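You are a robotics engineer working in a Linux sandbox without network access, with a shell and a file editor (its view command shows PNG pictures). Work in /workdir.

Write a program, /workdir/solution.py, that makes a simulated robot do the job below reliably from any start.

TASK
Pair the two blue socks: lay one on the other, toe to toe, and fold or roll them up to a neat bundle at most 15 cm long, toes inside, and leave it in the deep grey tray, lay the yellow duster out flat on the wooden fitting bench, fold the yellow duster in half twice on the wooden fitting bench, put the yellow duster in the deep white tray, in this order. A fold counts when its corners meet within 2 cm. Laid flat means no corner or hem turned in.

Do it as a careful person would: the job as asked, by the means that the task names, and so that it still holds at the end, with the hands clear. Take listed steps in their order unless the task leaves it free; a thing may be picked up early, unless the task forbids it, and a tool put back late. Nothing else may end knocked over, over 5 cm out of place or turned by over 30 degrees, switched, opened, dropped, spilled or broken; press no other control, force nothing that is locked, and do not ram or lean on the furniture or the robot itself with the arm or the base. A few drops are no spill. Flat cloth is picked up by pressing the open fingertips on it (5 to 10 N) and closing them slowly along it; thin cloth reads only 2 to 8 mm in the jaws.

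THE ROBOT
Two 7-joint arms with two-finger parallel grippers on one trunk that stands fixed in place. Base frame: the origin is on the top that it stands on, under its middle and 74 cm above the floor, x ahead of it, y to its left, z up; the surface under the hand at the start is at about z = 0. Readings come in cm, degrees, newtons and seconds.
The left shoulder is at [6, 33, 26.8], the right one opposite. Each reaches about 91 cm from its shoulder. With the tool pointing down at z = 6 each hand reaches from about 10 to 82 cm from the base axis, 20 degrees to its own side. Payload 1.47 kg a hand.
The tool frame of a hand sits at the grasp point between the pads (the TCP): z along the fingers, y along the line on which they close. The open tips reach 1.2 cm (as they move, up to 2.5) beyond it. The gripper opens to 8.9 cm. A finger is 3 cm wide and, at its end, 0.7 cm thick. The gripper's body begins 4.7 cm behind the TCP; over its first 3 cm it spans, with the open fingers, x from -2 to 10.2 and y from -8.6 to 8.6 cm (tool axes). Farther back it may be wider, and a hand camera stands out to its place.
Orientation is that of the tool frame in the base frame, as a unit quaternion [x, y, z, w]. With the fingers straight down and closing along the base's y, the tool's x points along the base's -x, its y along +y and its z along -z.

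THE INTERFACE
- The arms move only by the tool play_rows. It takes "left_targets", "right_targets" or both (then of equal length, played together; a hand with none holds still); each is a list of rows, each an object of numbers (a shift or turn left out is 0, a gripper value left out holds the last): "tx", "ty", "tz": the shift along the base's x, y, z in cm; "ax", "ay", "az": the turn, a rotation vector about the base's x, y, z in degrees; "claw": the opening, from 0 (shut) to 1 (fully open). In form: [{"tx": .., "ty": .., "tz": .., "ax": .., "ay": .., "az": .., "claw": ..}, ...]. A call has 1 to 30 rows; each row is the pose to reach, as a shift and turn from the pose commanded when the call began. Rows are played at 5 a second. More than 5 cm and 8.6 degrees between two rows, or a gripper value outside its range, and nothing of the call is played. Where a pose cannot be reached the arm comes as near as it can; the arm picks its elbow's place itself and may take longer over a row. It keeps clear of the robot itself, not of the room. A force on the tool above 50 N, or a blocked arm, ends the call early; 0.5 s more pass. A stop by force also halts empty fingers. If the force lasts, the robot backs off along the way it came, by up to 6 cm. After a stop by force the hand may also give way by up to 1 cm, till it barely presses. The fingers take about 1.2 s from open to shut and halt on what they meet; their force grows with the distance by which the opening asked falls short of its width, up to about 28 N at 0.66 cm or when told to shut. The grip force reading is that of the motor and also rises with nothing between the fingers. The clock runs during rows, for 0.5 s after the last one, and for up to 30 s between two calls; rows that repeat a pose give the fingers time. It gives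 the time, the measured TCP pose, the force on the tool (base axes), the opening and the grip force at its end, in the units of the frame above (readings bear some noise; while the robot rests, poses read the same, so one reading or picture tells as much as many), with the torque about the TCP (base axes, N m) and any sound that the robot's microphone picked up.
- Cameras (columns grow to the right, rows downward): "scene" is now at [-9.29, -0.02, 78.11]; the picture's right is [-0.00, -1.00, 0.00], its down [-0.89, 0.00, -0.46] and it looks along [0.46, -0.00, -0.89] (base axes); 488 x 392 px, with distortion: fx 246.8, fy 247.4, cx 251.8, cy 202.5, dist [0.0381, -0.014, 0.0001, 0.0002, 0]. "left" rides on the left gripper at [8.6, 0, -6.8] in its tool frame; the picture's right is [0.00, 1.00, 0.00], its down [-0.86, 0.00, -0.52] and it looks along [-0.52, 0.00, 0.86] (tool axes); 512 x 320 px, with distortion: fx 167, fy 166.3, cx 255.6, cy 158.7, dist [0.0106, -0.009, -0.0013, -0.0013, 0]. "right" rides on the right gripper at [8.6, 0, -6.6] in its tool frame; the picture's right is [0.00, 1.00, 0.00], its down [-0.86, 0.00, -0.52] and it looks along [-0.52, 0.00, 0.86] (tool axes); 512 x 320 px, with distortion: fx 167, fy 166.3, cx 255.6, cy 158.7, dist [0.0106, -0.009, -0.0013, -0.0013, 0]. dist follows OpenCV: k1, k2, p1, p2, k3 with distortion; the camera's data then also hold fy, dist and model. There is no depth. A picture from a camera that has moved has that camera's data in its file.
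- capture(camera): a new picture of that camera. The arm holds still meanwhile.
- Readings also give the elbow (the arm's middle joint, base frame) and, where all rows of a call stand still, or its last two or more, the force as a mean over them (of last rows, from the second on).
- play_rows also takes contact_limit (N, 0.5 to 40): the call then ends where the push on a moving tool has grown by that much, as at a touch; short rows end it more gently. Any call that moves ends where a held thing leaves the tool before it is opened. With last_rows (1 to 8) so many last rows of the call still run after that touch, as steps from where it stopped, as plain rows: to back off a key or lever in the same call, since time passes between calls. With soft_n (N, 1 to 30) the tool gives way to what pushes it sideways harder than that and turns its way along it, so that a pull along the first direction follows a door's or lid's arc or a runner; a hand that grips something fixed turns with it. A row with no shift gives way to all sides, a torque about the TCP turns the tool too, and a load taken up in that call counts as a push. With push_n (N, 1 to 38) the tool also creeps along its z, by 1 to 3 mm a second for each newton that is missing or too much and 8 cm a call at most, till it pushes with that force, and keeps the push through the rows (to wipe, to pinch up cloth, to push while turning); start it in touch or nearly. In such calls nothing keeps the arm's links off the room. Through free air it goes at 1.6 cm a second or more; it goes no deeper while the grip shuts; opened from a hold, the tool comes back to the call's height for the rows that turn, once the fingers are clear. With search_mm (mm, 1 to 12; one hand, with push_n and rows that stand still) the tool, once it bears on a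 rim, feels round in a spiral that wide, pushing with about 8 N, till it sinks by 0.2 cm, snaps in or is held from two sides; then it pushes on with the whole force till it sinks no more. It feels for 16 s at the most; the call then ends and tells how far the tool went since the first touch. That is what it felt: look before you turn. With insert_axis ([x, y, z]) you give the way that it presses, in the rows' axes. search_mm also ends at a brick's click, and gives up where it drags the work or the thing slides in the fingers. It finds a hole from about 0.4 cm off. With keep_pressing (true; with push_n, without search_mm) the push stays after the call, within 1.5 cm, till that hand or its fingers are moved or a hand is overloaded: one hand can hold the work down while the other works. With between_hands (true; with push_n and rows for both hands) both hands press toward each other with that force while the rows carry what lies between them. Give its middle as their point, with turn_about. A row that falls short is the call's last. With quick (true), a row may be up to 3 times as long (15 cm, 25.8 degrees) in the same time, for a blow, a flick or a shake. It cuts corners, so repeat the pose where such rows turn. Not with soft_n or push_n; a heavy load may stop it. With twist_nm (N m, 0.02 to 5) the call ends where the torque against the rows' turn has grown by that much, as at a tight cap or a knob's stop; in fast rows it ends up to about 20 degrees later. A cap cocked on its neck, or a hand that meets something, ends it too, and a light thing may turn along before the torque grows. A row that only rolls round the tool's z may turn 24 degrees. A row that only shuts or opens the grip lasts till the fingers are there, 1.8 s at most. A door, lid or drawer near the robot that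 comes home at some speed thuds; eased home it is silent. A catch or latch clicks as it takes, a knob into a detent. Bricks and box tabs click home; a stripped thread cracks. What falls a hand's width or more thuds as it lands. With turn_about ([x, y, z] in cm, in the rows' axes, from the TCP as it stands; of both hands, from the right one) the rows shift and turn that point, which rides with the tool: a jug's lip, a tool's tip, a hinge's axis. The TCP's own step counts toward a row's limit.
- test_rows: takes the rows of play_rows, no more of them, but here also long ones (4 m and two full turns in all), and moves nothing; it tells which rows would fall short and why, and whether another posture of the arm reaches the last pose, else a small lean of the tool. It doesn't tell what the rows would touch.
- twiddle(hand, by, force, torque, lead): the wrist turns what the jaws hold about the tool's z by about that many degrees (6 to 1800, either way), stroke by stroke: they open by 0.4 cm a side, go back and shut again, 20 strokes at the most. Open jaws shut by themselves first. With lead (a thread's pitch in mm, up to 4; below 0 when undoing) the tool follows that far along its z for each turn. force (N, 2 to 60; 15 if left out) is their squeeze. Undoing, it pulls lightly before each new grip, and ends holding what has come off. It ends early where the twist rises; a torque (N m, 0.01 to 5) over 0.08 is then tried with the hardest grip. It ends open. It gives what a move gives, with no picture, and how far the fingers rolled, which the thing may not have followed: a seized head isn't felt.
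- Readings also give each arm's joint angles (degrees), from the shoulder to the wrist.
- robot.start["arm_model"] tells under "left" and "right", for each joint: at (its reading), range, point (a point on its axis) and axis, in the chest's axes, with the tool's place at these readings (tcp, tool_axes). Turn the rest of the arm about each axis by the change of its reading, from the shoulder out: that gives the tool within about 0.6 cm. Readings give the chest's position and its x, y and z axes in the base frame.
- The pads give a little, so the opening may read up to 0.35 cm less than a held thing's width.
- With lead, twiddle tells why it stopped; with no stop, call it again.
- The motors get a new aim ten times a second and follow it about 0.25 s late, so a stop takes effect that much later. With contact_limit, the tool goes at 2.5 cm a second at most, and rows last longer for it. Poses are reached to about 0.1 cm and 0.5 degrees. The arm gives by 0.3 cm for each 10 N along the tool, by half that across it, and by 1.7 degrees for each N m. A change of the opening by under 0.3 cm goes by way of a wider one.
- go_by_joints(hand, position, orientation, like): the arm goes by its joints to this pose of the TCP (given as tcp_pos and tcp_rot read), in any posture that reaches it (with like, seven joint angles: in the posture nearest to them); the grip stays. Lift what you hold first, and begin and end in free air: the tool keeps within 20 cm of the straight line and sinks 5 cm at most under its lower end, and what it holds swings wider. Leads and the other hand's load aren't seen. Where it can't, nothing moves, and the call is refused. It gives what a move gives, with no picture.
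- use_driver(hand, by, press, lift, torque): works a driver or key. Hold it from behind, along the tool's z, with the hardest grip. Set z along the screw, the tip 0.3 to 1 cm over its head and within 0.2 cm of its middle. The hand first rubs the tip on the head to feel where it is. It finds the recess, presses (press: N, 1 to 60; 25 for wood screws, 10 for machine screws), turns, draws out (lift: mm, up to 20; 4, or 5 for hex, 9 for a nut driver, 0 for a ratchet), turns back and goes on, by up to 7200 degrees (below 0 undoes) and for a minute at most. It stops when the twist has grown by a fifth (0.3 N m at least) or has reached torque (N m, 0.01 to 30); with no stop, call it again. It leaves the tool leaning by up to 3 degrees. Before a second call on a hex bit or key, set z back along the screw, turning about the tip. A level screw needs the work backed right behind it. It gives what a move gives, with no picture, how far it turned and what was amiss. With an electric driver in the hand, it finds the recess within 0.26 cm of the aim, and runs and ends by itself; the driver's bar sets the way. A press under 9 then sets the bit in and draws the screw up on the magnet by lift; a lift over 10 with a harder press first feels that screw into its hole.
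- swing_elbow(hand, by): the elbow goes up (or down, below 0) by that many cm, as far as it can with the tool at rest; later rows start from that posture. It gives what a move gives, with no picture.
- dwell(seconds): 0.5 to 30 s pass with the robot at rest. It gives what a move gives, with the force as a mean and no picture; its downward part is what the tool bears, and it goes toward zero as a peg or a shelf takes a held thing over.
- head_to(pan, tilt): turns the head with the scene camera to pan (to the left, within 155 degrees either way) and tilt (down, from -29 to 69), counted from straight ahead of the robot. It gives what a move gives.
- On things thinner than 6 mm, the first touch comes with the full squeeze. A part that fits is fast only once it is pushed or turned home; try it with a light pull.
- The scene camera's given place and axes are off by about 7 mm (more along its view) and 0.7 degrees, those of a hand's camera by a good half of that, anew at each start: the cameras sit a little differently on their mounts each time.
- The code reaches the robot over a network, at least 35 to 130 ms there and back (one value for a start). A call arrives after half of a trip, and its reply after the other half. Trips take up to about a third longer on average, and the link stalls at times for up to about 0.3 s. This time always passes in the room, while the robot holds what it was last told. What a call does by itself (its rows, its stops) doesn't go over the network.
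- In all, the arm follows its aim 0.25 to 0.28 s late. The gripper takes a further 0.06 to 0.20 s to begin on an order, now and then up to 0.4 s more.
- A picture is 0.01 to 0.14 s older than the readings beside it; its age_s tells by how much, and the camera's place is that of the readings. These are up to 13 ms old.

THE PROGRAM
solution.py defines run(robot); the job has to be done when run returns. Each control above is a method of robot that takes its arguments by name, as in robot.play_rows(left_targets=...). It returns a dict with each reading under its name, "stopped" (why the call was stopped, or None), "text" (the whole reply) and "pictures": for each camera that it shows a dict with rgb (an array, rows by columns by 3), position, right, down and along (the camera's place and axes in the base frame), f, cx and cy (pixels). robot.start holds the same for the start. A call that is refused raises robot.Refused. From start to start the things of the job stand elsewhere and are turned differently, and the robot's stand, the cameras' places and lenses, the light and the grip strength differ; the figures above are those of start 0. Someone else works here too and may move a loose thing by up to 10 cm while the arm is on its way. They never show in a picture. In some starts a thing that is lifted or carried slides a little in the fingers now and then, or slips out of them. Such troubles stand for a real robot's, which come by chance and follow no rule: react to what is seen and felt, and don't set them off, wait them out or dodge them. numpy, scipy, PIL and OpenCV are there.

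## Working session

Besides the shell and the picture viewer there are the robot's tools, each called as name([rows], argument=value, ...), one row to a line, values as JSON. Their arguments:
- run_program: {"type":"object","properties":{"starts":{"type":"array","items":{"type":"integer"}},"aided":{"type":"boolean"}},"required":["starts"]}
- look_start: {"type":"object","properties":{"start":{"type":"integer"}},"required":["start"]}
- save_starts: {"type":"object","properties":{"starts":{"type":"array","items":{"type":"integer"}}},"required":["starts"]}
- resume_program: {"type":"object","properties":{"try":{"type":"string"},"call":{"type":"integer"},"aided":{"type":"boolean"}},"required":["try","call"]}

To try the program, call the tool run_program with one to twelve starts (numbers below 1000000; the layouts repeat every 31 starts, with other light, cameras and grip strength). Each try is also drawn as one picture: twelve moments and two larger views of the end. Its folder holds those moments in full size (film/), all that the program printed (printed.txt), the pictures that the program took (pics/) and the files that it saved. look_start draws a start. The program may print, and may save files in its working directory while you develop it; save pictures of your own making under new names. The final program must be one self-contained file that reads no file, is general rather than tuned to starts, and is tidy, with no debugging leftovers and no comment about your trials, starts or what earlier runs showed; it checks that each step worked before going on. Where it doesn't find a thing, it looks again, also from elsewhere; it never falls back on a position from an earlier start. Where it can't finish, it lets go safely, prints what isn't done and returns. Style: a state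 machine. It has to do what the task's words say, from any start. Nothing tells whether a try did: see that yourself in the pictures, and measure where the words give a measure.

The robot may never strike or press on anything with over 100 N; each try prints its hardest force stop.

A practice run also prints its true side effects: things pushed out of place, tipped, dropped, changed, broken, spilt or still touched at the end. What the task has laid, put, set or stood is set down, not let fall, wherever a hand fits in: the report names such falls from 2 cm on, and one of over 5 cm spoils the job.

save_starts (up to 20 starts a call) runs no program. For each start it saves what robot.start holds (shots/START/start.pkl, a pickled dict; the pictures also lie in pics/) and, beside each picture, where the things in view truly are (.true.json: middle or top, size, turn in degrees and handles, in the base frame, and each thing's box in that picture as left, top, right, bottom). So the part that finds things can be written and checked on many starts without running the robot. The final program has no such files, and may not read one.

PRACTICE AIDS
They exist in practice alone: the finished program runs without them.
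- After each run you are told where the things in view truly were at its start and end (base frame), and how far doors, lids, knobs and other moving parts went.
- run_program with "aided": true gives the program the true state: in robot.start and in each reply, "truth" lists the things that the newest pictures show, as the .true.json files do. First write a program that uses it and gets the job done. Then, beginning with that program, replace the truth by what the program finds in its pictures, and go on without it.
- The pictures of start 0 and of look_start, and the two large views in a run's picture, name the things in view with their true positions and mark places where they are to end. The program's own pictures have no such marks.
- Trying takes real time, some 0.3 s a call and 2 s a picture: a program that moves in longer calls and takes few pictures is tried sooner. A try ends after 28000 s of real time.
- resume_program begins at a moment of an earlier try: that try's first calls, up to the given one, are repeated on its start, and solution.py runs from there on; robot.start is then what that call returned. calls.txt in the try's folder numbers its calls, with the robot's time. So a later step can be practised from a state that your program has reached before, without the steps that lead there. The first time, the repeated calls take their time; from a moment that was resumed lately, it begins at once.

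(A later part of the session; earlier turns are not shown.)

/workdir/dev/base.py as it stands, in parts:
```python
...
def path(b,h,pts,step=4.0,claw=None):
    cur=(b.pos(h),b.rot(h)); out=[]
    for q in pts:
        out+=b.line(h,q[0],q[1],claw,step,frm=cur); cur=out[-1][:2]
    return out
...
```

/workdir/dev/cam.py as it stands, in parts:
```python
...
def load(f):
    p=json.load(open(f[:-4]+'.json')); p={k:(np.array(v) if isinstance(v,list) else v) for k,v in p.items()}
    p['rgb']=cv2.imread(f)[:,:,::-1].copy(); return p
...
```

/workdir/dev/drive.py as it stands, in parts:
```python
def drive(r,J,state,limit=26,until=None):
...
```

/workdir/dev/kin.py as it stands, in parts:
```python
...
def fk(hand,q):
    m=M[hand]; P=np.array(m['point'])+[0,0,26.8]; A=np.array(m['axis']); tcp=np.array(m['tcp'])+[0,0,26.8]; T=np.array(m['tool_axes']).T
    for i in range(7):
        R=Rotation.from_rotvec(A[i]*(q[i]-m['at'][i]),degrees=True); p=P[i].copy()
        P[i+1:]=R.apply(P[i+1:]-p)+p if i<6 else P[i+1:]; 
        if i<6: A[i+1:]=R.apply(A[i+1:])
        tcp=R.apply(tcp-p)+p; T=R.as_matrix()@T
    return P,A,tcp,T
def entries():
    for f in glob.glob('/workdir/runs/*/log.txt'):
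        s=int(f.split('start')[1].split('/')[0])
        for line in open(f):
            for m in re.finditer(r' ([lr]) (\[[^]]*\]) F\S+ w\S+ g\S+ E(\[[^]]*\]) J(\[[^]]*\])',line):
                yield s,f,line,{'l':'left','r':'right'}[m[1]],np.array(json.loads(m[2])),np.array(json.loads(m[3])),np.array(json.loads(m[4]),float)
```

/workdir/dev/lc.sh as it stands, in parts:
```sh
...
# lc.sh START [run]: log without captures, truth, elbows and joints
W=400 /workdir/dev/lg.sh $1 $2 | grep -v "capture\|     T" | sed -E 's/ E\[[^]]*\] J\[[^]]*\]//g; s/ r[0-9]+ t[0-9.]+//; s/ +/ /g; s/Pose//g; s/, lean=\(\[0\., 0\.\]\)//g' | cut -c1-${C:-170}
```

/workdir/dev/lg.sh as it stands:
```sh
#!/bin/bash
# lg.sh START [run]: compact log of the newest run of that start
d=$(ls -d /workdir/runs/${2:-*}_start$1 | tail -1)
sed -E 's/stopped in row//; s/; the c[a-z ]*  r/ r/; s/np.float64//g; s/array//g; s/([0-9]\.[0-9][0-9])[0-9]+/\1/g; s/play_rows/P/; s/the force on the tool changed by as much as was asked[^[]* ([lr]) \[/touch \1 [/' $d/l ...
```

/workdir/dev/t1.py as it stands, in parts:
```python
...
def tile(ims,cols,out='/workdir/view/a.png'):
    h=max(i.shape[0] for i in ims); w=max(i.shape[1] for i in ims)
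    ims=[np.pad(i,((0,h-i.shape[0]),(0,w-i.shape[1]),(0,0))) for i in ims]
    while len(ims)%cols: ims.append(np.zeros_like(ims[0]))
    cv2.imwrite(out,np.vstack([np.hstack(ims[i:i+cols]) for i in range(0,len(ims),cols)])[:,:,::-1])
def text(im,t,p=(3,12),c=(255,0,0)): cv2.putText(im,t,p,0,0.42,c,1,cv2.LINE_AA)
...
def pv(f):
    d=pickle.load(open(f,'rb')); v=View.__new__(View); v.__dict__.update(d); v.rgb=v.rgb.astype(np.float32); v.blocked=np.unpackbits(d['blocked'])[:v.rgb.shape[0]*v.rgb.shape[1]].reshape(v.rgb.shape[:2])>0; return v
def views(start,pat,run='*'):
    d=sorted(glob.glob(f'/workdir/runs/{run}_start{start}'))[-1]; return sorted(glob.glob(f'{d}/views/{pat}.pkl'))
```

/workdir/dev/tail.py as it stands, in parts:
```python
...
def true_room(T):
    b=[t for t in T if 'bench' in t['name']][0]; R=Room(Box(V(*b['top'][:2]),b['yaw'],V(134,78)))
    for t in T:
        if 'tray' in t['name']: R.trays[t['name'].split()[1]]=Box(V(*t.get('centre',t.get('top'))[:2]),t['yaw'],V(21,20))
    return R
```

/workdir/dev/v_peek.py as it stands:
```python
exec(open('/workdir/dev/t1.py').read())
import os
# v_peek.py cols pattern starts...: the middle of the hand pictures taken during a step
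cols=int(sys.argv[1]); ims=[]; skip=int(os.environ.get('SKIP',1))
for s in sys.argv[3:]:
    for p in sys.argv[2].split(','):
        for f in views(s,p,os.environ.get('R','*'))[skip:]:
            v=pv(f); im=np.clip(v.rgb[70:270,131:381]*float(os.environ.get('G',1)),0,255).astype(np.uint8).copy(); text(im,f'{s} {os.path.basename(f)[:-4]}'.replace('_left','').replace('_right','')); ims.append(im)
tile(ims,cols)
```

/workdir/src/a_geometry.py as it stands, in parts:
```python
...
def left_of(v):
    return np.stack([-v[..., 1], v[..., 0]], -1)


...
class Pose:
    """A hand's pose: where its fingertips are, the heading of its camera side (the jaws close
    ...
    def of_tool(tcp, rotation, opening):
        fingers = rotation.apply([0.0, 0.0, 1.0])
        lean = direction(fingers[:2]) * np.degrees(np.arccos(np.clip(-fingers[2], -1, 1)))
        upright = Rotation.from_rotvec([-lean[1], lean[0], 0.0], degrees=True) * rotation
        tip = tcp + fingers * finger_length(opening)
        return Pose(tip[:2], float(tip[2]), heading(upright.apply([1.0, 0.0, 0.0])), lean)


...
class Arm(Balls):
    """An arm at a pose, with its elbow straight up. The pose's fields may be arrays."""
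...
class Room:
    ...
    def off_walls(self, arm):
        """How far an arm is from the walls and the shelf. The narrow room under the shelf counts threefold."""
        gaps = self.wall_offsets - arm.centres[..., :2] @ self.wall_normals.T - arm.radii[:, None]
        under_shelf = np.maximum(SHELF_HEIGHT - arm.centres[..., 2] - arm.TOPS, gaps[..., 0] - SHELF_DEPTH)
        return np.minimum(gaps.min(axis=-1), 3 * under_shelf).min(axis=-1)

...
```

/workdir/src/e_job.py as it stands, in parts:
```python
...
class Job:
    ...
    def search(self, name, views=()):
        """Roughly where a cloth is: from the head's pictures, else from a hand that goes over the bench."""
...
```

View /workdir/view/b.png

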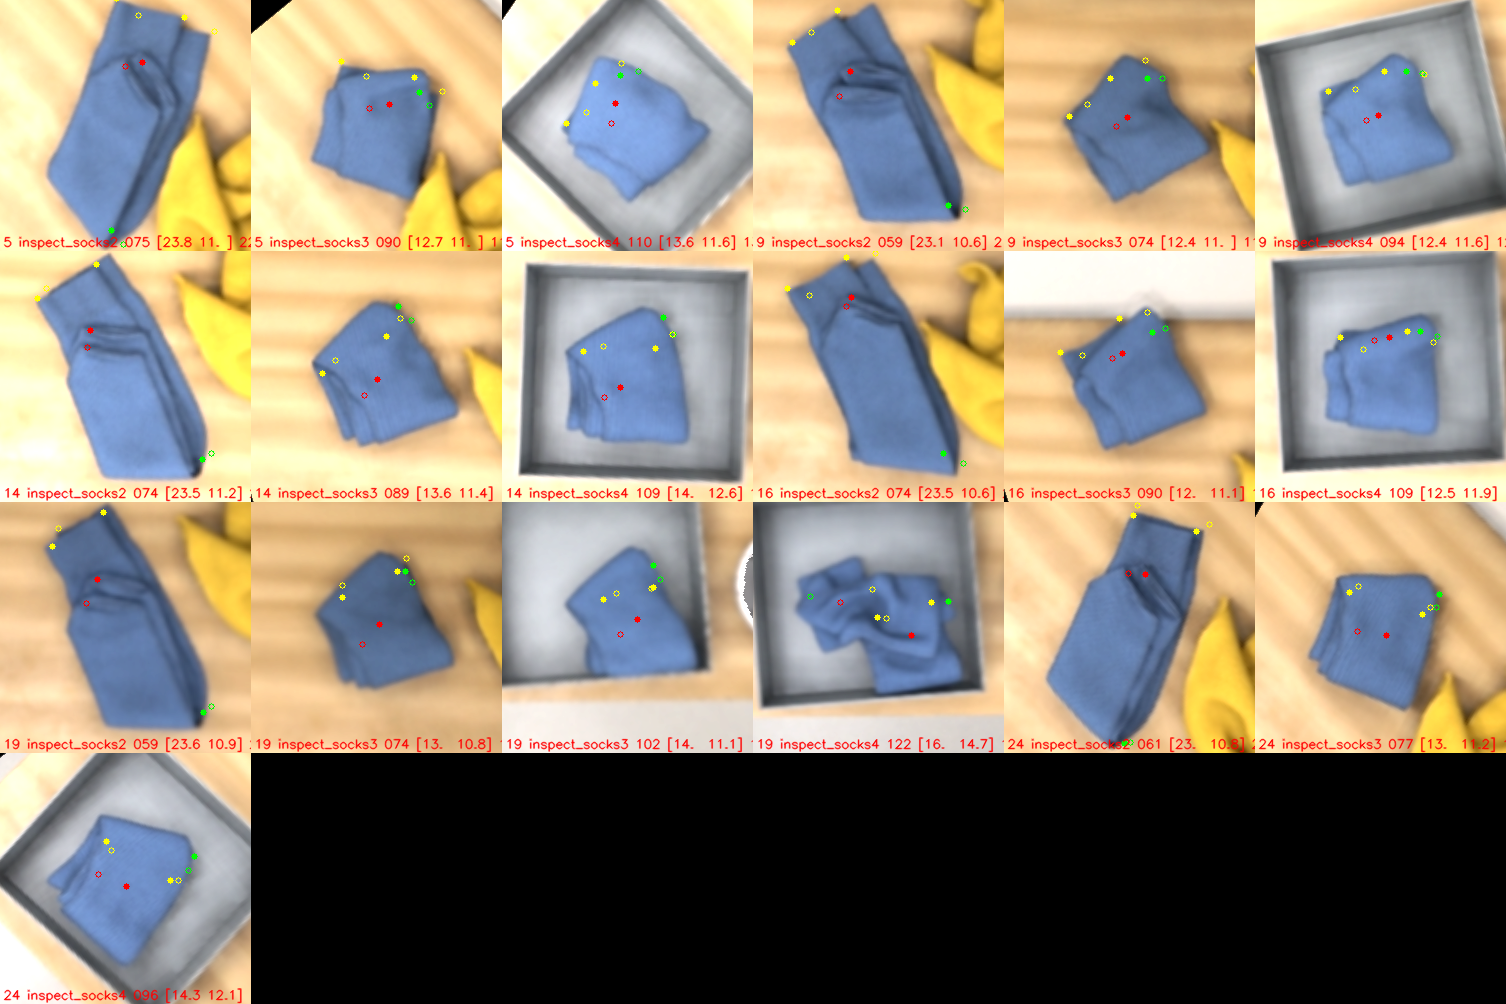

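View /workdir/view/a.png

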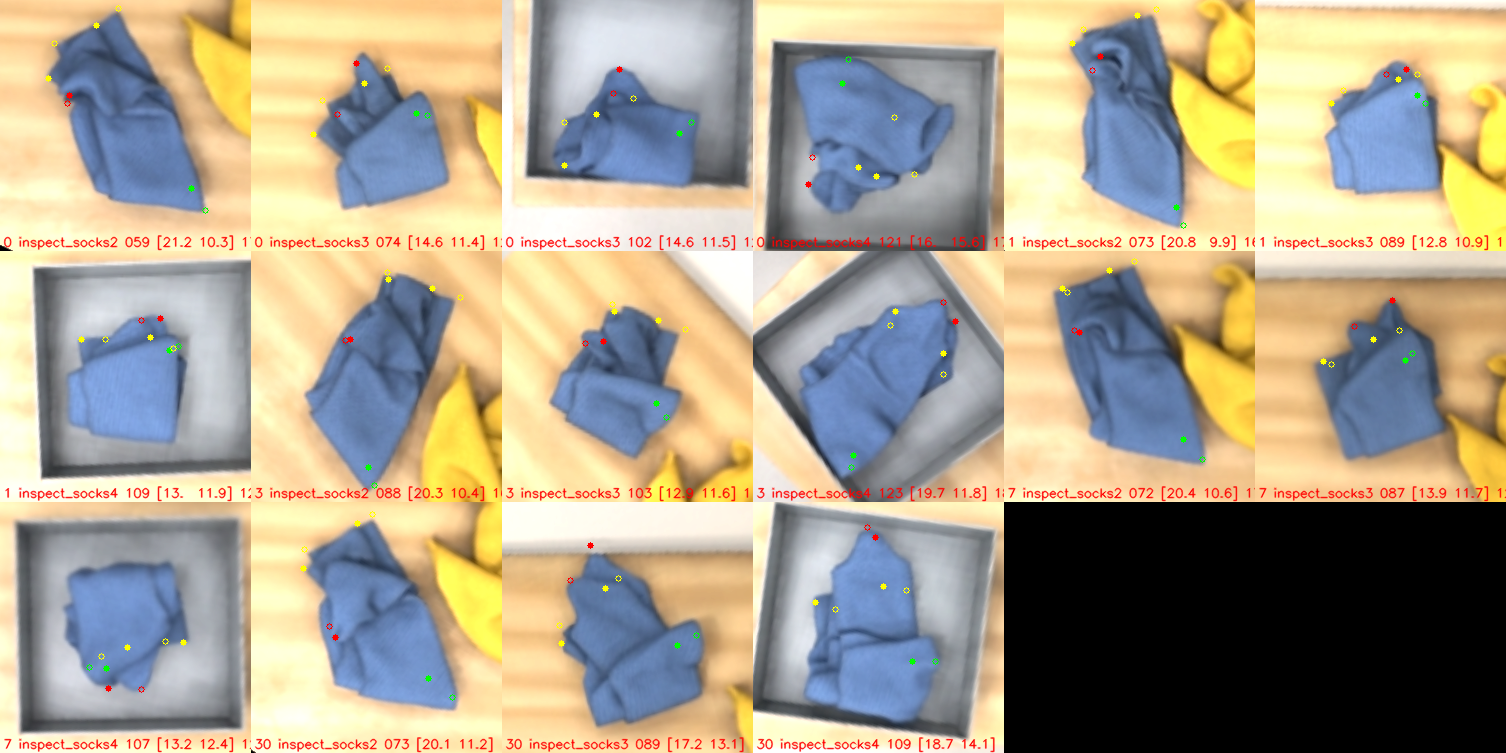

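```bash
cd /workdir && for s in 0 1 9 14 16 19 30; do echo "--- $s"; W=200 dev/lg.sh $s 027 | grep -v "     T" | grep -B6 -A3 -m1 "SETBACK the .* tray" | sed -E 's/ E\[[^]]*\] J\[[^]]*\]//g' | cut -c1-170; done
```

```text
--- 0
[83] P 1 r14 t154.6   l [57.1,46.16,13.26] F[-0.2,-0.2,-0.6] w1.48 g23.3
[84] go_by_joints  r36 t156.8   l [20.62,57.99,13.43] F[0.1,-0.1,0.2] w1.44 g23.1
     like [-60, -29, 0, 160, 0, 48, -56]
[85] go_by_joints  r31 t158.7   l [-0.41,55.39,28.74] F[-0.7,-0.5,-0.6] w1.44 g23.1
     like [-118, -45, 0, 144, 0, 88, -120]
[86] capture  r2 t  left
SETBACK the grey tray is not where it was
[87] P 30 r114 t165.6   l [-0.39,55.31,13.79] F[-0.1,0.7,0.4] w1.44 g23.2
[88] P 20 r61 t168.4  12 (left hand): touch l [-0.47,55.46,9.1] F[-0.1,0.7,3.7] w1.44 g23.0
[89] P 6 r25 t170.6   l [-0.33,55.49,8.92] F[0.5,0.3,-0.2] w4.47 g0.3
--- 1
[184] P 12 r19 t358.3   l [44.23,-2.7,3.34] F[-3.8,0.7,11.6] w0.95 g26.1
[185] capture  r2 t  left
[186] P 14 r16 t361.9   l [43.03,8.67,16.18] F[0.2,0.1,-1.5] w0.85 g22.9
[187] go_by_joints  r11 t364.6   l [22.84,33.44,28.67] F[-0.6,0.4,-0.6] w0.85 g22.7
     like [-1, -81, 0, 159, 0, 89, 0]
[188] capture  r1 t  left
SETBACK the white tray is not where it was
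[189] P 30 r27 t371.7   l [22.98,33.31,14.69] F[0.4,-0.4,-0.1] w0.85 g23.1
[190] P 20 r4 t372.5   l [22.96,33.35,14.57] F[0.2,0.1,-0.1] w0.85 g22.6
Traceback (most recent call last):
--- 9
[169] P 14 r24 t323.8   r [30.17,-28.22,3.08] F[-0.7,1.8,7.0] w1.7 g27.6
[170] capture  r2 t  right
[171] P 12 r14 t327.0   r [33.82,-37.51,15.03] F[0.6,0.2,-0.1] w1.59 g23.8
[172] go_by_joints  r11 t329.8   r [24.12,10.93,28.72] F[0.4,0.3,-0.7] w0.96 g25.8
     like [64, -9, 0, 121, 0, 57, -29]
[173] capture  r2 t  right
SETBACK the white tray is not where it was
[174] P 30 r28 t336.7   r [24.16,10.89,13.84] F[-0.1,-0.1,-0.1] w0.96 g25.7
[175] P 20 r23 t340.7  17 (right hand): touch r [24.2,10.98,6.45] F[0.0,1.5,2.1] w0.96 g25.7
[176] P 6 r14 t343.3   r [24.17,10.91,6.27] F[1.0,0.0,0.6] w4.52 g0.1
--- 14
[199] P 16 r28 t391.2   l [39.34,17.68,3.17] F[-2.6,2.1,16.2] w1.46 g27.3
[200] capture  r1 t  left
[201] P 15 r17 t394.9   l [51.31,17.92,17.44] F[-0.8,0.5,-0.4] w1.29 g23.1
[202] go_by_joints  r17 t398.6   l [26.6,36.67,28.7] F[-0.3,-0.5,-0.4] w1.24 g22.3
     like [5, -55, 0, 149, 0, 88, 101]
[203] capture  r1 t  left
SETBACK the white tray is not where it was
[204] P 30 r32 t405.5   l [26.59,36.67,13.84] F[0.1,-0.1,-0.8] w1.24 g22.6
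[205] P 20 r17 t409.2  15 (left hand): touch l [26.66,36.71,7.13] F[-0.5,2.3,1.2] w1.24 g22.2
[206] P 6 r8 t411.3   l [26.68,36.76,7.06] F[0.5,0.0,0.1] w4.5 g0.0
--- 16
[204] P 14 r17 t409.3   l [37.04,27.01,16.0] F[-0.5,-0.3,0.0] w0.83 g20.9
[205] go_by_joints  r9 t411.6   l [24.44,55.33,13.43] F[0.1,-0.7,-0.9] w0.83 g20.5
     like [-50, -29, 0, 160, 0, 48, -59]
[206] go_by_joints  r12 t413.7   l [-2.56,53.21,28.72] F[0.5,0.3,-0.6] w0.77 g20.3
     like [-125, -48, 0, 145, 0, 90, -122]
[207] capture  r2 t  left
SETBACK the white tray is not where it was
[208] P 30 r40 t421.0   l [-2.54,53.11,13.82] F[-0.6,-0.3,0.5] w0.77 g20.2
[209] P 20 r24 t425.6  19 (left hand): touch l [-2.55,53.28,5.23] F[1.4,-0.7,1.8] w0.77 g20.3
[210] P 7 r13 t428.4   l [-2.53,53.25,5.14] F[-0.2,0.2,0.4] w4.56 g0.0
--- 19
[83] P 1 r13 t147.3   l [53.09,53.84,13.39] F[0.2,0.6,-1.4] w1.3 g23.2
[84] go_by_joints  r28 t149.2   l [39.77,48.11,13.43] F[0.5,-0.2,-0.7] w1.28 g22.0
     like [-24, -11, 0, 146, 0, 46, -53]
[85] go_by_joints  r44 t151.9   l [-0.37,51.09,28.73] F[-1.6,-0.5,-0.6] w1.28 g22.6
     like [-126, -59, 0, 150, 0, 91, -104]
[86] capture  r3 t  left
SETBACK the grey tray is not where it was
[87] P 30 r108 t158.9   l [-0.35,51.06,13.84] F[-0.9,-0.6,-0.1] w1.28 g21.7
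[88] P 20 r74 t162.3  13 (left hand): touch l [-0.4,51.2,8.65] F[1.6,0.6,2.2] w1.28 g22.3
[89] P 6 r26 t164.8   l [-0.32,51.13,8.59] F[0.7,-0.1,-0.1] w4.48 g0.0
--- 30
[206] P 14 r23 t401.2   l [30.36,-13.96,3.31] F[2.5,0.4,8.5] w1.23 g27.1
[207] capture  r2 t  left
[208] P 14 r19 t405.4   l [41.48,-12.11,16.33] F[-0.1,-0.3,0.0] w1.14 g24.1
[209] go_by_joints  r11 t407.8   l [28.41,31.94,28.67] F[-0.2,0.4,-0.8] w1.14 g24.6
     like [-11, -52, 0, 148, 0, 86, -99]
[210] capture  r1 t  left
SETBACK the white tray is not where it was
[211] P 30 r27 t414.6   l [28.42,31.87,13.72] F[0.5,-0.4,-0.3] w1.14 g24.4
[212] P 20 r18 t418.6  17 (left hand): touch l [28.42,31.92,6.37] F[-0.6,-1.5,1.8] w1.14 g24.4
[213] P 6 r10 t421.0   l [28.46,31.95,6.33] F[-0.8,-0.4,0.0] w4.47 g0.1
```

```bash
cd /workdir && cat > dev/v_raw.py <<'EOF'
exec(open('/workdir/dev/t1.py').read())
import os
# v_raw.py cols start:pattern ...: raw pictures
cols=int(sys.argv[1]); ims=[]; sc=float(os.environ.get('S',0.75))
for a in sys.argv[2:]:
    s,p=a.split(':')
    for f in views(s,p if '*' in p else p+'*',os.environ.get('R','*')):
        v=pv(f); im=cv2.resize(np.clip(v.rgb*float(os.environ.get('G',1)),0,255).astype(np.uint8),None,fx=sc,fy=sc,interpolation=cv2.INTER_AREA); text(im,f'{s} {os.path.basename(f)[:-4]}'); ims.append(im)
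tile(ims,cols)
EOF
R=027 python dev/v_raw.py 4 0:086 1:188 9:173 14:203 16:207 19:086 30:210 5:101
```

```text
(no output)
```

View /workdir/view/a.png

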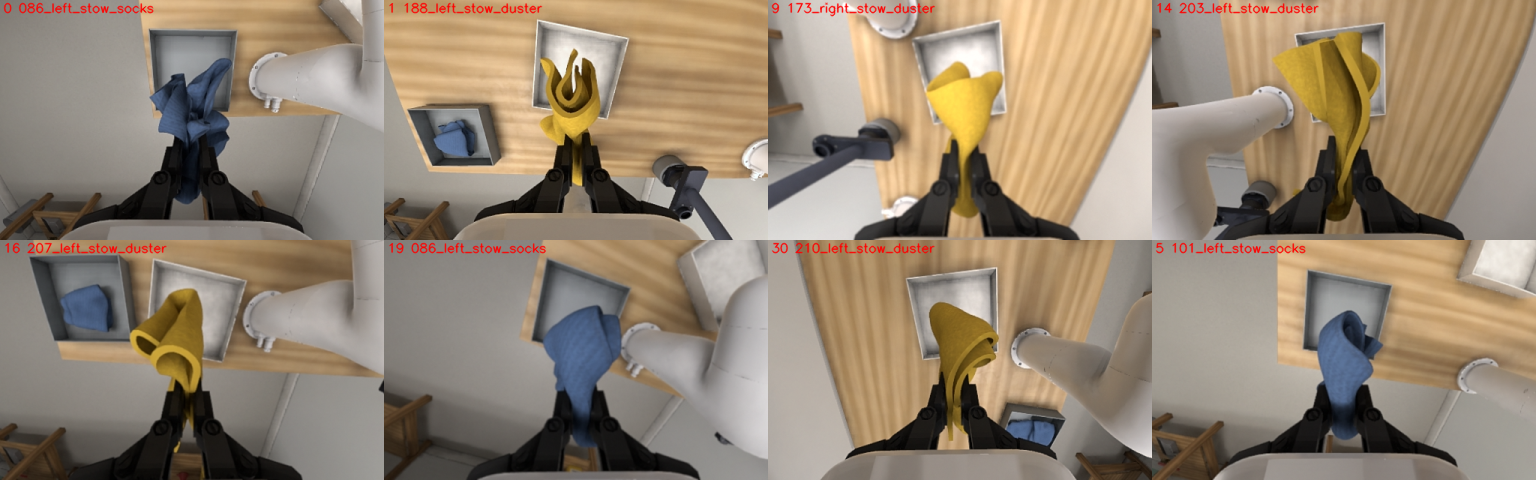

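```bash
cd /workdir && R=027 K=yell H=13 python dev/v_socks.py 6 '*inspect_duster[23]' 7 24 3 0; cp view/a.png view/b.png; R=027 python dev/v_peek.py 6 '*fold_in_quarter,*stow_duster' 7 24
```

```text
(no output)
```

View /workdir/view/b.png

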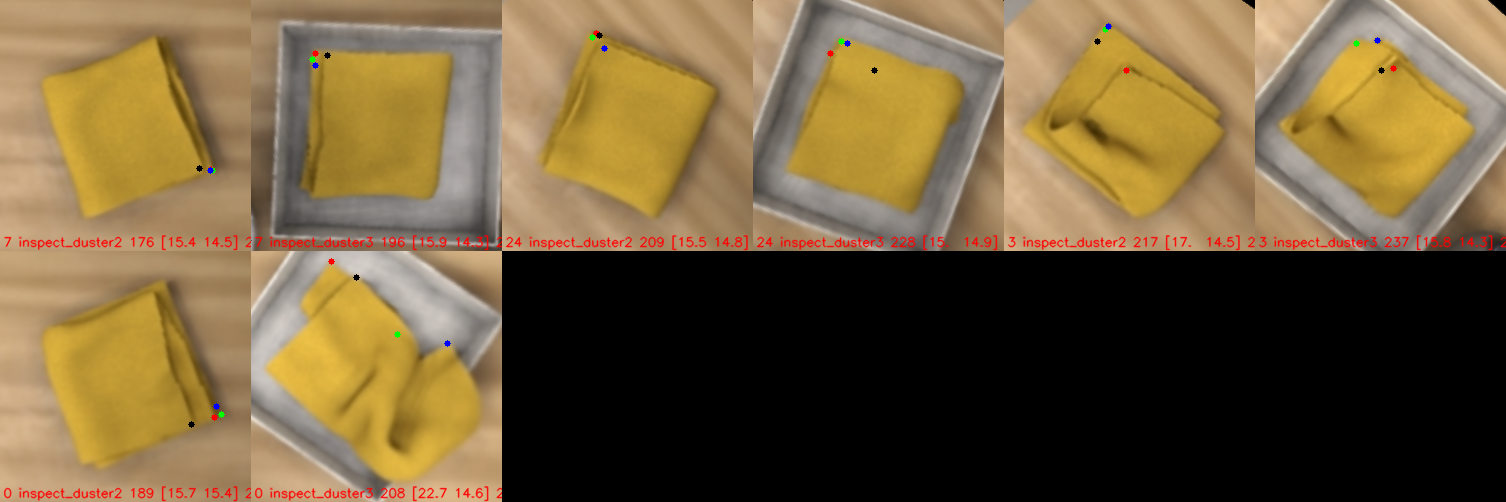

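View /workdir/view/a.png

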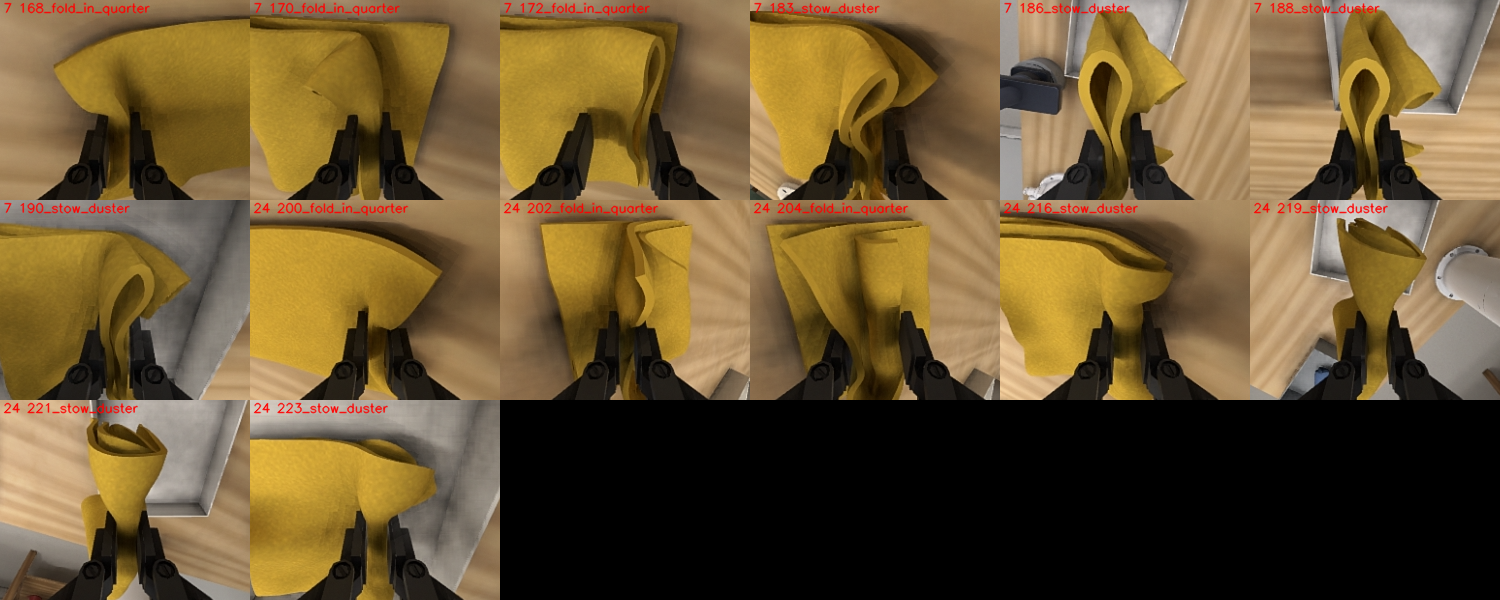

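```bash
cd /workdir && W=300 dev/lg.sh 5 027 | grep -v "     T" | awk '/\[137\]/,/\[170\]/' | sed -E 's/ r[0-9]+ t[0-9.]+//; s/ F\[[^]]*\]//g; s/ g[0-9.]+//g' | cut -c1-260
```

```text
[137] P 1   l [31.23,3.02,28.72] w4.04 E[4,37,56] J[53,-19,-9,127,11,70,-86] r [33.98,-25.53,13.49] w3.98 E[-4,-35,55] J[12,-29,3,160,2,48,-1]
[138] go_by_joints    l [15.52,5.21,13.41] w4.04 E[2,41,55] J[67,-28,4,160,3,48,149]
     like [71, -28, 0, 159, 0, 48, 151]
[139] go_by_joints    r [23.86,-14.3,13.38] w3.98 E[-3,-43,53] J[46,-37,0,166,0,51,-65]
     like [46, -37, 0, 165, 0, 51, -65]
[140] capture  r1 t  left
[141] capture  r1 t  right
[142] P 4   l [15.7,5.18,3.66] w4.04 E[6,32,57] J[65,-8,6,164,3,24,149] r [23.81,-14.3,3.59] w3.98 E[4,-35,56] J[46,-16,0,172,1,24,-65]
[143] P 5  4 (left hand): touch l [15.69,5.1,3.06] w4.04 E[6,31,57] J[65,-7,6,164,2,22,149]
[144] P 5  5 (right hand): touch r [23.85,-14.27,2.77] w3.98 E[5,-34,57] J[46,-13,1,172,1,21,-65]
[145] P 8   l [15.84,4.86,3.04] w1.05 E[6,31,56] J[65,-6,6,164,2,21,150] r [24.02,-14.15,2.77] w0.49 E[5,-34,57] J[46,-13,1,172,1,21,-65]
SETBACK the right arm would touch a wall
[146] P 3   l [15.64,5.13,3.88] w0.99 E[5,32,57] J[65,-9,6,164,3,24,149] r [23.83,-14.36,3.9] w0.49 E[4,-35,56] J[46,-16,1,172,1,25,-65]
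[147] P 6   l [15.65,5.1,3.87] w4.47 E[6,32,56] J[65,-9,6,164,3,24,149] r [23.84,-14.35,3.8] w4.49 E[4,-35,56] J[46,-16,1,172,1,24,-65]
[148] P 4   l [15.71,5.23,12.0] w4.47 E[2,40,55] J[64,-26,7,161,4,45,147] r [23.73,-14.3,11.65] w4.49 E[-3,-42,54] J[46,-34,1,167,1,47,-65]
== inspect_duster0
[149] P 1   l [15.69,5.18,12.31] w8.83 E[2,40,55] J[64,-26,7,160,4,46,147] r [23.75,-14.32,13.15] w4.49 E[-3,-42,53] J[46,-37,1,166,1,51,-65]
[150] go_by_joints    r [34.04,-25.56,13.35] w4.49 E[-3,-35,55] J[14,-28,1,160,1,48,-1]
     like [15, -29, 0, 160, 0, 48, 0]
[151] go_by_joints    l [52.9,26.34,35.53] w8.83 E[7,32,56] J[10,-7,3,106,-11,74,58]
     like [14, -7, 0, 105, 0, 76, 57]
[152] capture  r1 t  left
[153] go_by_joints    l [28.31,-2.88,35.53] w8.83 E[4,36,57] J[56,-17,-3,116,10,74,-59]
     like [51, -17, 0, 114, 0, 76, -58]
[154] capture  r1 t  left
SEEN [(441, [28.8, 23.4], 35.9)]
== spread_duster
[155] P 1   l [28.41,-2.63,36.75] w4.06 E[4,36,57] J[56,-17,-3,114,10,76,-59] r [34.02,-25.54,13.36] w3.96 E[-3,-35,55] J[14,-28,1,160,1,48,-1]
[156] go_by_joints    l [15.05,5.0,13.33] w4.06 E[2,41,55] J[69,-27,4,160,2,48,150]
     like [72, -27, 0, 159, 0, 48, 152]
[157] go_by_joints    r [22.62,-15.09,13.45] w3.98 E[-4,-45,52] J[48,-41,-1,168,-1,53,-64]
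     like [47, -41, 0, 168, 0, 53, -65]
[158] capture  r1 t  left
[159] capture  r1 t  right
[160] P 4   l [15.2,4.88,3.64] w4.06 E[6,32,57] J[67,-8,6,164,2,24,150] r [22.52,-15.02,3.6] w3.98 E[3,-37,56] J[48,-19,-1,174,0,25,-64]
[161] P 5  4 (left hand): touch l [15.22,4.92,3.06] w4.06 E[6,32,57] J[66,-7,6,165,2,22,150]
[162] P 5  5 (right hand): touch r [22.55,-14.95,2.76] w3.97 E[4,-35,56] J[48,-16,-1,174,0,21,-64]
[163] P 8   l [15.2,4.72,3.03] w0.76 E[6,31,57] J[66,-6,6,164,2,22,151] r [22.87,-15.02,2.78] w0.87 E[4,-35,56] J[48,-16,-1,174,-1,21,-65]
[164] P 25  15 (right hand): the arm was blocked (forearm on something outside); the co  l [45.47,13.01,28.09] w0.63 E[8,33,56] J[49,-7,-21,116,-3,71,94] r [41.22,-8.22,27.56] w0.49 E[-1,-38,55] J[36,-26,-1,144,0,38,-48]
SETBACK  15 (right hand): the arm was blocked (forearm on something outside); the commanded pose is now the measured one
[165] P 30   l [45.25,12.98,13.25] w0.63 E[12,30,56] J[47,2,-20,131,1,47,91] r [41.08,-8.28,12.93] w0.49 E[6,-33,57] J[36,-9,-1,156,1,8,-49]
[166] P 19  18 (left hand): touch l [45.28,12.86,5.27] w0.63 E[15,26,54] J[45,13,-18,134,7,34,87] r [41.23,-8.08,5.03] w0.49 E[14,-27,55] J[28,8,9,157,10,-10,-56]
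[167] P 7   l [45.31,12.93,5.21] w4.47 E[15,26,54] J[45,13,-18,134,7,34,87] r [41.27,-8.25,4.84] w4.47 E[14,-28,55] J[27,8,10,157,10,-10,-56]
[168] P 4   l [45.43,13.16,13.0] w4.47 E[12,30,56] J[46,3,-19,131,1,46,91] r [41.14,-8.13,12.85] w4.47 E[6,-32,56] J[34,-9,2,156,2,7,-50]
== inspect_duster0
[169] P 1   l [45.34,13.06,12.18] w8.88 E[12,29,56] J[46,4,-19,132,2,45,91]
[170] go_by_joints    l [57.62,32.32,35.52] w8.88 E[12,33,56] J[24,1,-28,97,12,74,-58]
```

```bash
cd /workdir && for s in 24 3 2; do echo "--- $s"; W=400 dev/lg.sh $s 027 | grep -v "     T" | grep -B3 -E "SETBACK (stopped|the right hand fell)" | sed -E 's/ r[0-9]+ t[0-9.]+//; s/ F\[[^]]*\]//g; s/ g[0-9.]+//g' | cut -c1-300; done; grep -h ROOM runs/027_start{5,24,3,2}/log.txt
```

```text
--- 24
--- 3
     like [70, 3, 0, 129, 0, 47, -63]
[16] go_by_joints  stopped (right hand): the arm was blocked (forearm on something outside) r [23.22,12.69,27.08] w8.89 E[10,-25,55] J[53,8,12,100,9,79,-124]
     like [64, 8, 0, 96, 0, 83, -126]
SETBACK stopped (right hand): the arm was blocked (forearm on something outside); the commanded pose is now the measured one
--- 2
[196] P 15   r [17.95,19.34,2.88] w0.74 E[9,-16,51] J[84,25,-7,125,-5,18,114]
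[197] capture  r2 t  right
[198] P 15   r [19.51,21.82,7.05] w0.7 E[9,-16,51] J[81,26,-4,113,-1,35,109]
SETBACK the right hand fell short
ROOM (array([-0.46,  0.85]), [('grey', np.float64(0.5)), ('white', np.float64(0.2))])
ROOM (array([-0.26,  0.67]), [('grey', np.float64(0.3)), ('white', np.float64(0.5))])
ROOM (array([-0.49,  0.35]), [])
ROOM (array([-0.48,  0.35]), [('grey', np.float64(0.3)), ('white', np.float64(0.5))])
ROOM (array([-1.16, -0.  ]), [('grey', np.float64(0.1)), ('white', np.float64(0.4))])
```

```bash
cd /workdir && grep -B3 "blocked" runs/027_start24/log.txt | grep -v "     T\|SETBACK" | sed -E 's/ r[0-9]+ t[0-9.]+//; s/ F\[[^]]*\]//g; s/ g[0-9.]+//g; s/the commanded.*  l/ l/' | cut -c1-260; echo; sed -n 1,24p runs/027_start3/log.txt | grep -v "     T\|capture" | sed -E 's/ r[0-9]+ t[0-9.]+//; s/ F\[[^]]*\]//g; s/ g[0-9.]+//g' | cut -c1-200; ls runs/027_start5 runs/027_start5/film; cat runs/027_start5/printed.txt | head -30 | cut -c1-300; R=027 K=yell H=26 python dev/v_socks.py 6 '*inspect_duster0' 5 24
```

```text
[122] play_rows 5 stopped in row 5 (left hand): the force on the tool changed by as much as was asked; the c  l [42.99,6.49,2.8] w4.01 E[17,25,53] J[33,18,2,132,-1,30,103]
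[123] play_rows 5 stopped in row 5 (right hand): the force on the tool changed by as much as was asked; the   r [35.69,-17.18,2.79] w3.98 E[11,-30,56] J[28,1,0,156,0,23,-51]
[124] play_rows 8   l [43.18,6.45,2.79] w0.41 E[18,25,53] J[33,18,2,132,-1,30,103] r [35.93,-17.06,2.81] w0.79 E[11,-30,56] J[28,1,0,156,0,23,-50]
[125] play_rows 17 stopped in row 8 (right hand): the arm was blocked (forearm on something outside); the com  l [52.24,11.69,20.76] w0.41 E[15,29,55] J[26,8,-2,111,0,61,91] r [44.82,-10.79,19.8] w0.44 E[14,-29,55] J[28,8,2,110,0,75,-46]
--
[144] play_rows 5 stopped in row 4 (left hand): the force on the tool changed by as much as was asked; the c  l [50.8,13.63,3.37] w3.96 E[21,27,52] J[23,22,0,125,0,34,88]
[145] play_rows 5 stopped in row 3 (right hand): the force on the tool changed by as much as was asked; the   r [40.95,-9.68,3.39] w3.97 E[15,-27,55] J[34,12,0,140,0,28,-29]
[146] play_rows 8   l [50.64,13.59,3.31] w0.73 E[20,27,52] J[23,21,0,125,0,33,88] r [40.98,-9.62,3.35] w0.73 E[15,-27,54] J[34,12,0,140,1,28,-30]
[147] play_rows 15 stopped in row 10 (right hand): the arm was blocked (forearm on something outside); the co  l [59.7,18.14,25.25] w0.55 E[18,29,54] J[18,16,-3,94,1,70,81] r [50.62,-4.41,24.64] w0.71 E[18,-25,53] J[32,18,0,89,0,81,-32]

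start 3 Tue Dec 22 15:08:18 2026
VAR TOES_ACROSS=1,TOES=dict(lean=35,height=2.5),HEELS=dict(bite=4,lean=35,short=2),BUNDLE=dict(bite=6.5),HALVED=dict(bite=4.2,lean=0,wipe=5,short=5),QUARTERED=dict(bite=6.5)
== survey
[1] head_to   
[3] head_to   
[5] head_to   
[7] play_rows 5   l [41.43,45.43,15.18] w8.88 E[7,28,56] J[-62,-16,41,143,14,50,139]
[8] go_by_joints    l [41.42,45.4,15.14] w8.88 E[5,32,56] J[-20,-12,0,143,0,49,150]
     like [-19, -13, 0, 142, 0, 51, 150]
[9] play_rows 2   r [49.89,-8.43,15.27] w8.89 E[18,-32,54] J[-16,16,48,116,-15,54,-140]
[10] go_by_joints    r [49.77,-8.26,15.21] w8.89 E[15,-28,54] J[28,11,1,116,0,53,-150]
     like [30, 10, 0, 116, 0, 55, -150]
runs/027_start5:
calls.txt
film
film.png
log.txt
pics
printed.txt
solution.py
views

runs/027_start5/film:
00_0s.png
01_12s.png
02_36s.png
03_63s.png
04_87s.png
05_106s.png
06_144s.png
07_170s.png
08_215s.png
09_274s.png
10_332s.png
11_406s.png
```

View /workdir/view/a.png

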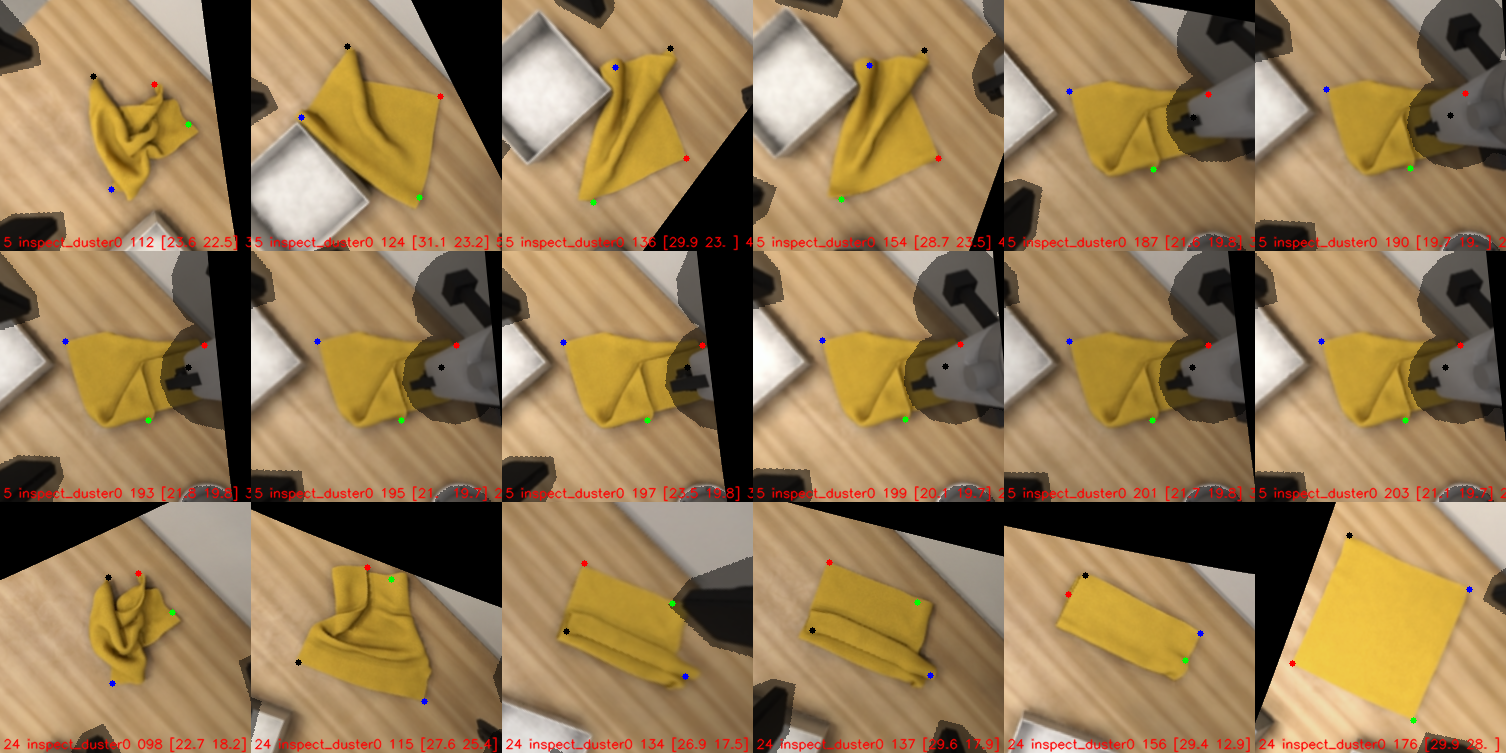

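```bash
cd /workdir && python - <<'EOF'
import cv2,glob,numpy as np
ims=[cv2.imread(f) for f in ['runs/027_start24/film/'+sorted(__import__('os').listdir('runs/027_start24/film'))[k] for k in (7,8)]+['runs/027_start5/film/09_274s.png','runs/027_start3/film/01_'+[x for x in __import__('os').listdir('runs/027_start3/film') if x.startswith('01_')][0][3:]]]
print([i.shape for i in ims])
cv2.imwrite('view/a.png',np.vstack([np.hstack(ims[:2]),np.hstack(ims[2:])]))
EOF
cat dev/kin.py | head -60; ls runs/027_start24/film; grep -n "125\]\|147\]" runs/027_start24/log.txt | cut -c1-40
```

```text
[(400, 640, 3), (400, 640, 3), (400, 640, 3), (400, 640, 3)]
exec(open('/workdir/dev/t1.py').read()); exec(open('/workdir/dev/lays.py').read())
import re,os
M=pickle.load(open('/workdir/shots/0/start.pkl','rb'))['arm_model']
def fk(hand,q):
    m=M[hand]; P=np.array(m['point'])+[0,0,26.8]; A=np.array(m['axis']); tcp=np.array(m['tcp'])+[0,0,26.8]; T=np.array(m['tool_axes']).T
    for i in range(7):
        R=Rotation.from_rotvec(A[i]*(q[i]-m['at'][i]),degrees=True); p=P[i].copy()
        P[i+1:]=R.apply(P[i+1:]-p)+p if i<6 else P[i+1:]; 
        if i<6: A[i+1:]=R.apply(A[i+1:])
        tcp=R.apply(tcp-p)+p; T=R.as_matrix()@T
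    return P,A,tcp,T
def entries():
    for f in glob.glob('/workdir/runs/*/log.txt'):
        s=int(f.split('start')[1].split('/')[0])
        for line in open(f):
            for m in re.finditer(r' ([lr]) (\[[^]]*\]) F\S+ w\S+ g\S+ E(\[[^]]*\]) J(\[[^]]*\])',line):
                yield s,f,line,{'l':'left','r':'right'}[m[1]],np.array(json.loads(m[2])),np.array(json.loads(m[3])),np.array(json.loads(m[4]),float)
00_0s.png
01_12s.png
02_37s.png
03_65s.png
04_88s.png
05_118s.png
06_142s.png
07_181s.png
08_230s.png
09_288s.png
10_362s.png
11_431s.png
27:     like [-25, 11, 0, 92, 0, 84, 125
275:[125] play_rows 17 r10 t232.2 stoppe
320:[147] play_rows 15 r14 t273.6 stoppe
```

View /workdir/view/a.png

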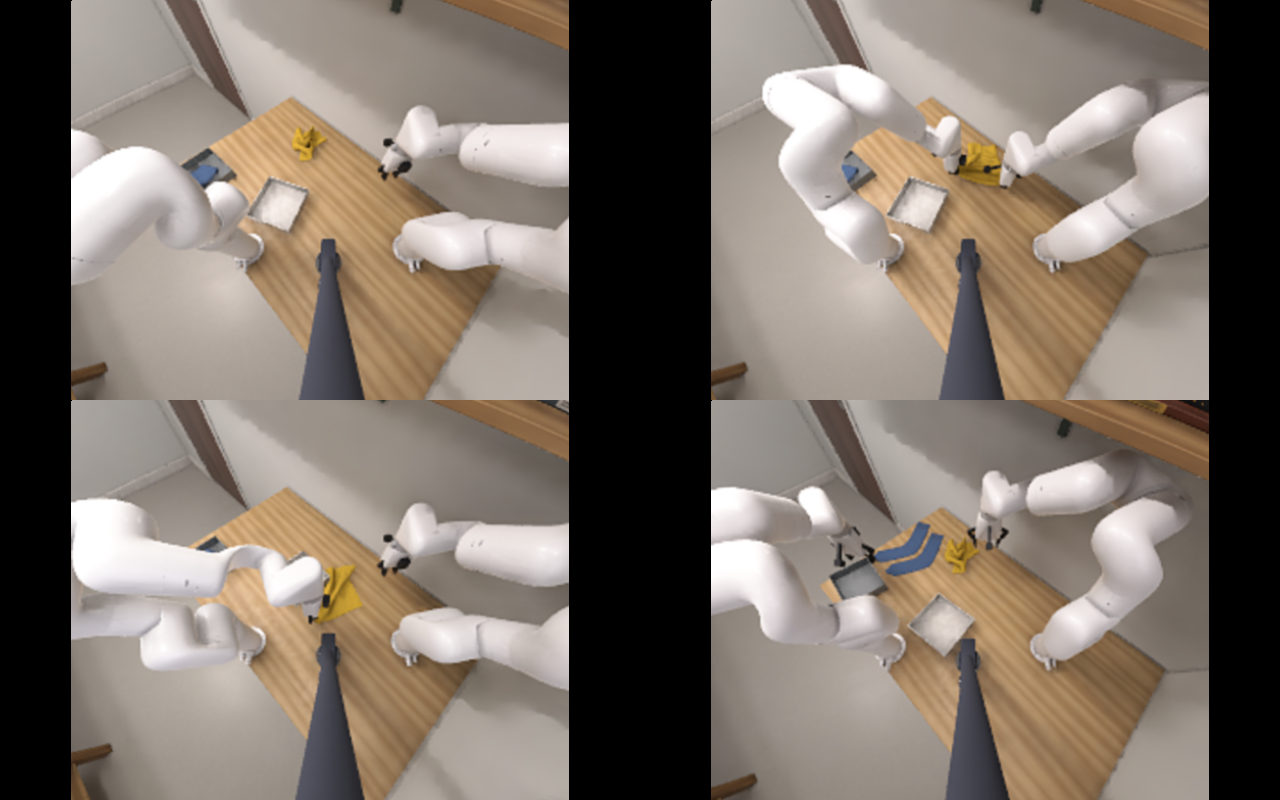

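```bash
cd /workdir && cat dev/lays.py; cat > dev/t_block.py <<'EOF'
exec(open('/workdir/dev/kin.py').read())
exec(open('/workdir/dev/drive.py').read().split('def drive')[0])
def room_of(s):
    T=[t for c in('scene','left','right') for t in json.load(open(f'/workdir/shots/{s%31}/pics/000_{c}.true.json'))['things']]
    return true_room(T)
rooms={l:room_of(l) for l in range(31)}
for s,f,line,h,tcp,E,J in entries():
    if 'blocked' in line and f'({h} hand)' in line:
        R=rooms[s%31]; P,A,t,T=fk(h,J); n=R.wall_normals[0]; o=R.wall_offsets[0]; al=left_of(n)
        g=lambda p:'(%.0f,%.0f,%.1f)'%(o-p[:2]@n,(p[:2]-R.bench.centre)@al,p[2])
        pose=Pose.of_tool(tcp,Rotation.from_matrix(T),0.5)
        print(f.split('/')[3],h,re.search(r'\((\w+ on \w+ \w+)',line)[1] if re.search(r'\((\w+ on \w+ \w+)',line) else line[:90],J.astype(int),'elbow',g(P[3]),'j5',g(P[4]),'wrist',g(P[5]),'model %.1f'%R.off_walls(Arm(h,pose)),'right wall %.0f'%(R.wall_offsets[1]-P[3][:2]@R.wall_normals[1]))
EOF
python dev/t_block.py
```

```text
def layout(s):
    th={}
    for k in [s]+[x for x in map(int,__import__('os').listdir('/workdir/shots')) if x%31==s and x!=s]:
      for c in('scene','left','right'):
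        for t in json.load(open(f'/workdir/shots/{k}/pics/000_{c}.true.json'))['things']:
            if 'bench' in t['name']: th['bench']=Box(np.array(t['top'][:2]),t['yaw'],np.array(t['size']))
            elif 'tray' in t['name']: th[t['name'].split()[1]]=Box(np.array(t.get('centre',t.get('top'))[:2]),t['yaw'],np.array([21.,20]) if 'white' in t['name'] else np.array([20.,19]))
            elif 'duster' in t['name']: th['duster']=t
    R=Room(th['bench']); R.trays={k:th[k] for k in('white','grey') if k in th}; R.duster=th['duster']; return R
def draw(R,cell=0.4):
    im=np.full((330,420,3),255,np.uint8); px=lambda p:np.round(np.stack([(100-p[...,1])/cell,(110-p[...,0])/cell],-1)).astype(np.int32)
    cv2.fillPoly(im,[px(R.bench.corners())],(235,215,180))
    for t in R.trays.values(): cv2.fillPoly(im,[px(t.corners())],(130,130,130))
    for f in(*SHOULDER.values(),np.zeros(2)): cv2.circle(im,tuple(px(f[:2])),int(6.5/cell),(0,0,0),-1)
    cv2.circle(im,tuple(px(np.array(R.duster['centre'][:2]))),int(9/cell),(230,190,0),1)
    return im,pxTraceback (most recent call last):
  File "/workdir/dev/t_block.py", line 6, in <module>
    rooms={l:room_of(l) for l in range(31)}
             ~~~~~~~^^^
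  File "/workdir/dev/t_block.py", line 5, in room_of
    return true_room(T)
           ^^^^^^^^^
NameError: name 'true_room' is not defined. Did you mean: 'toe_room'?
```

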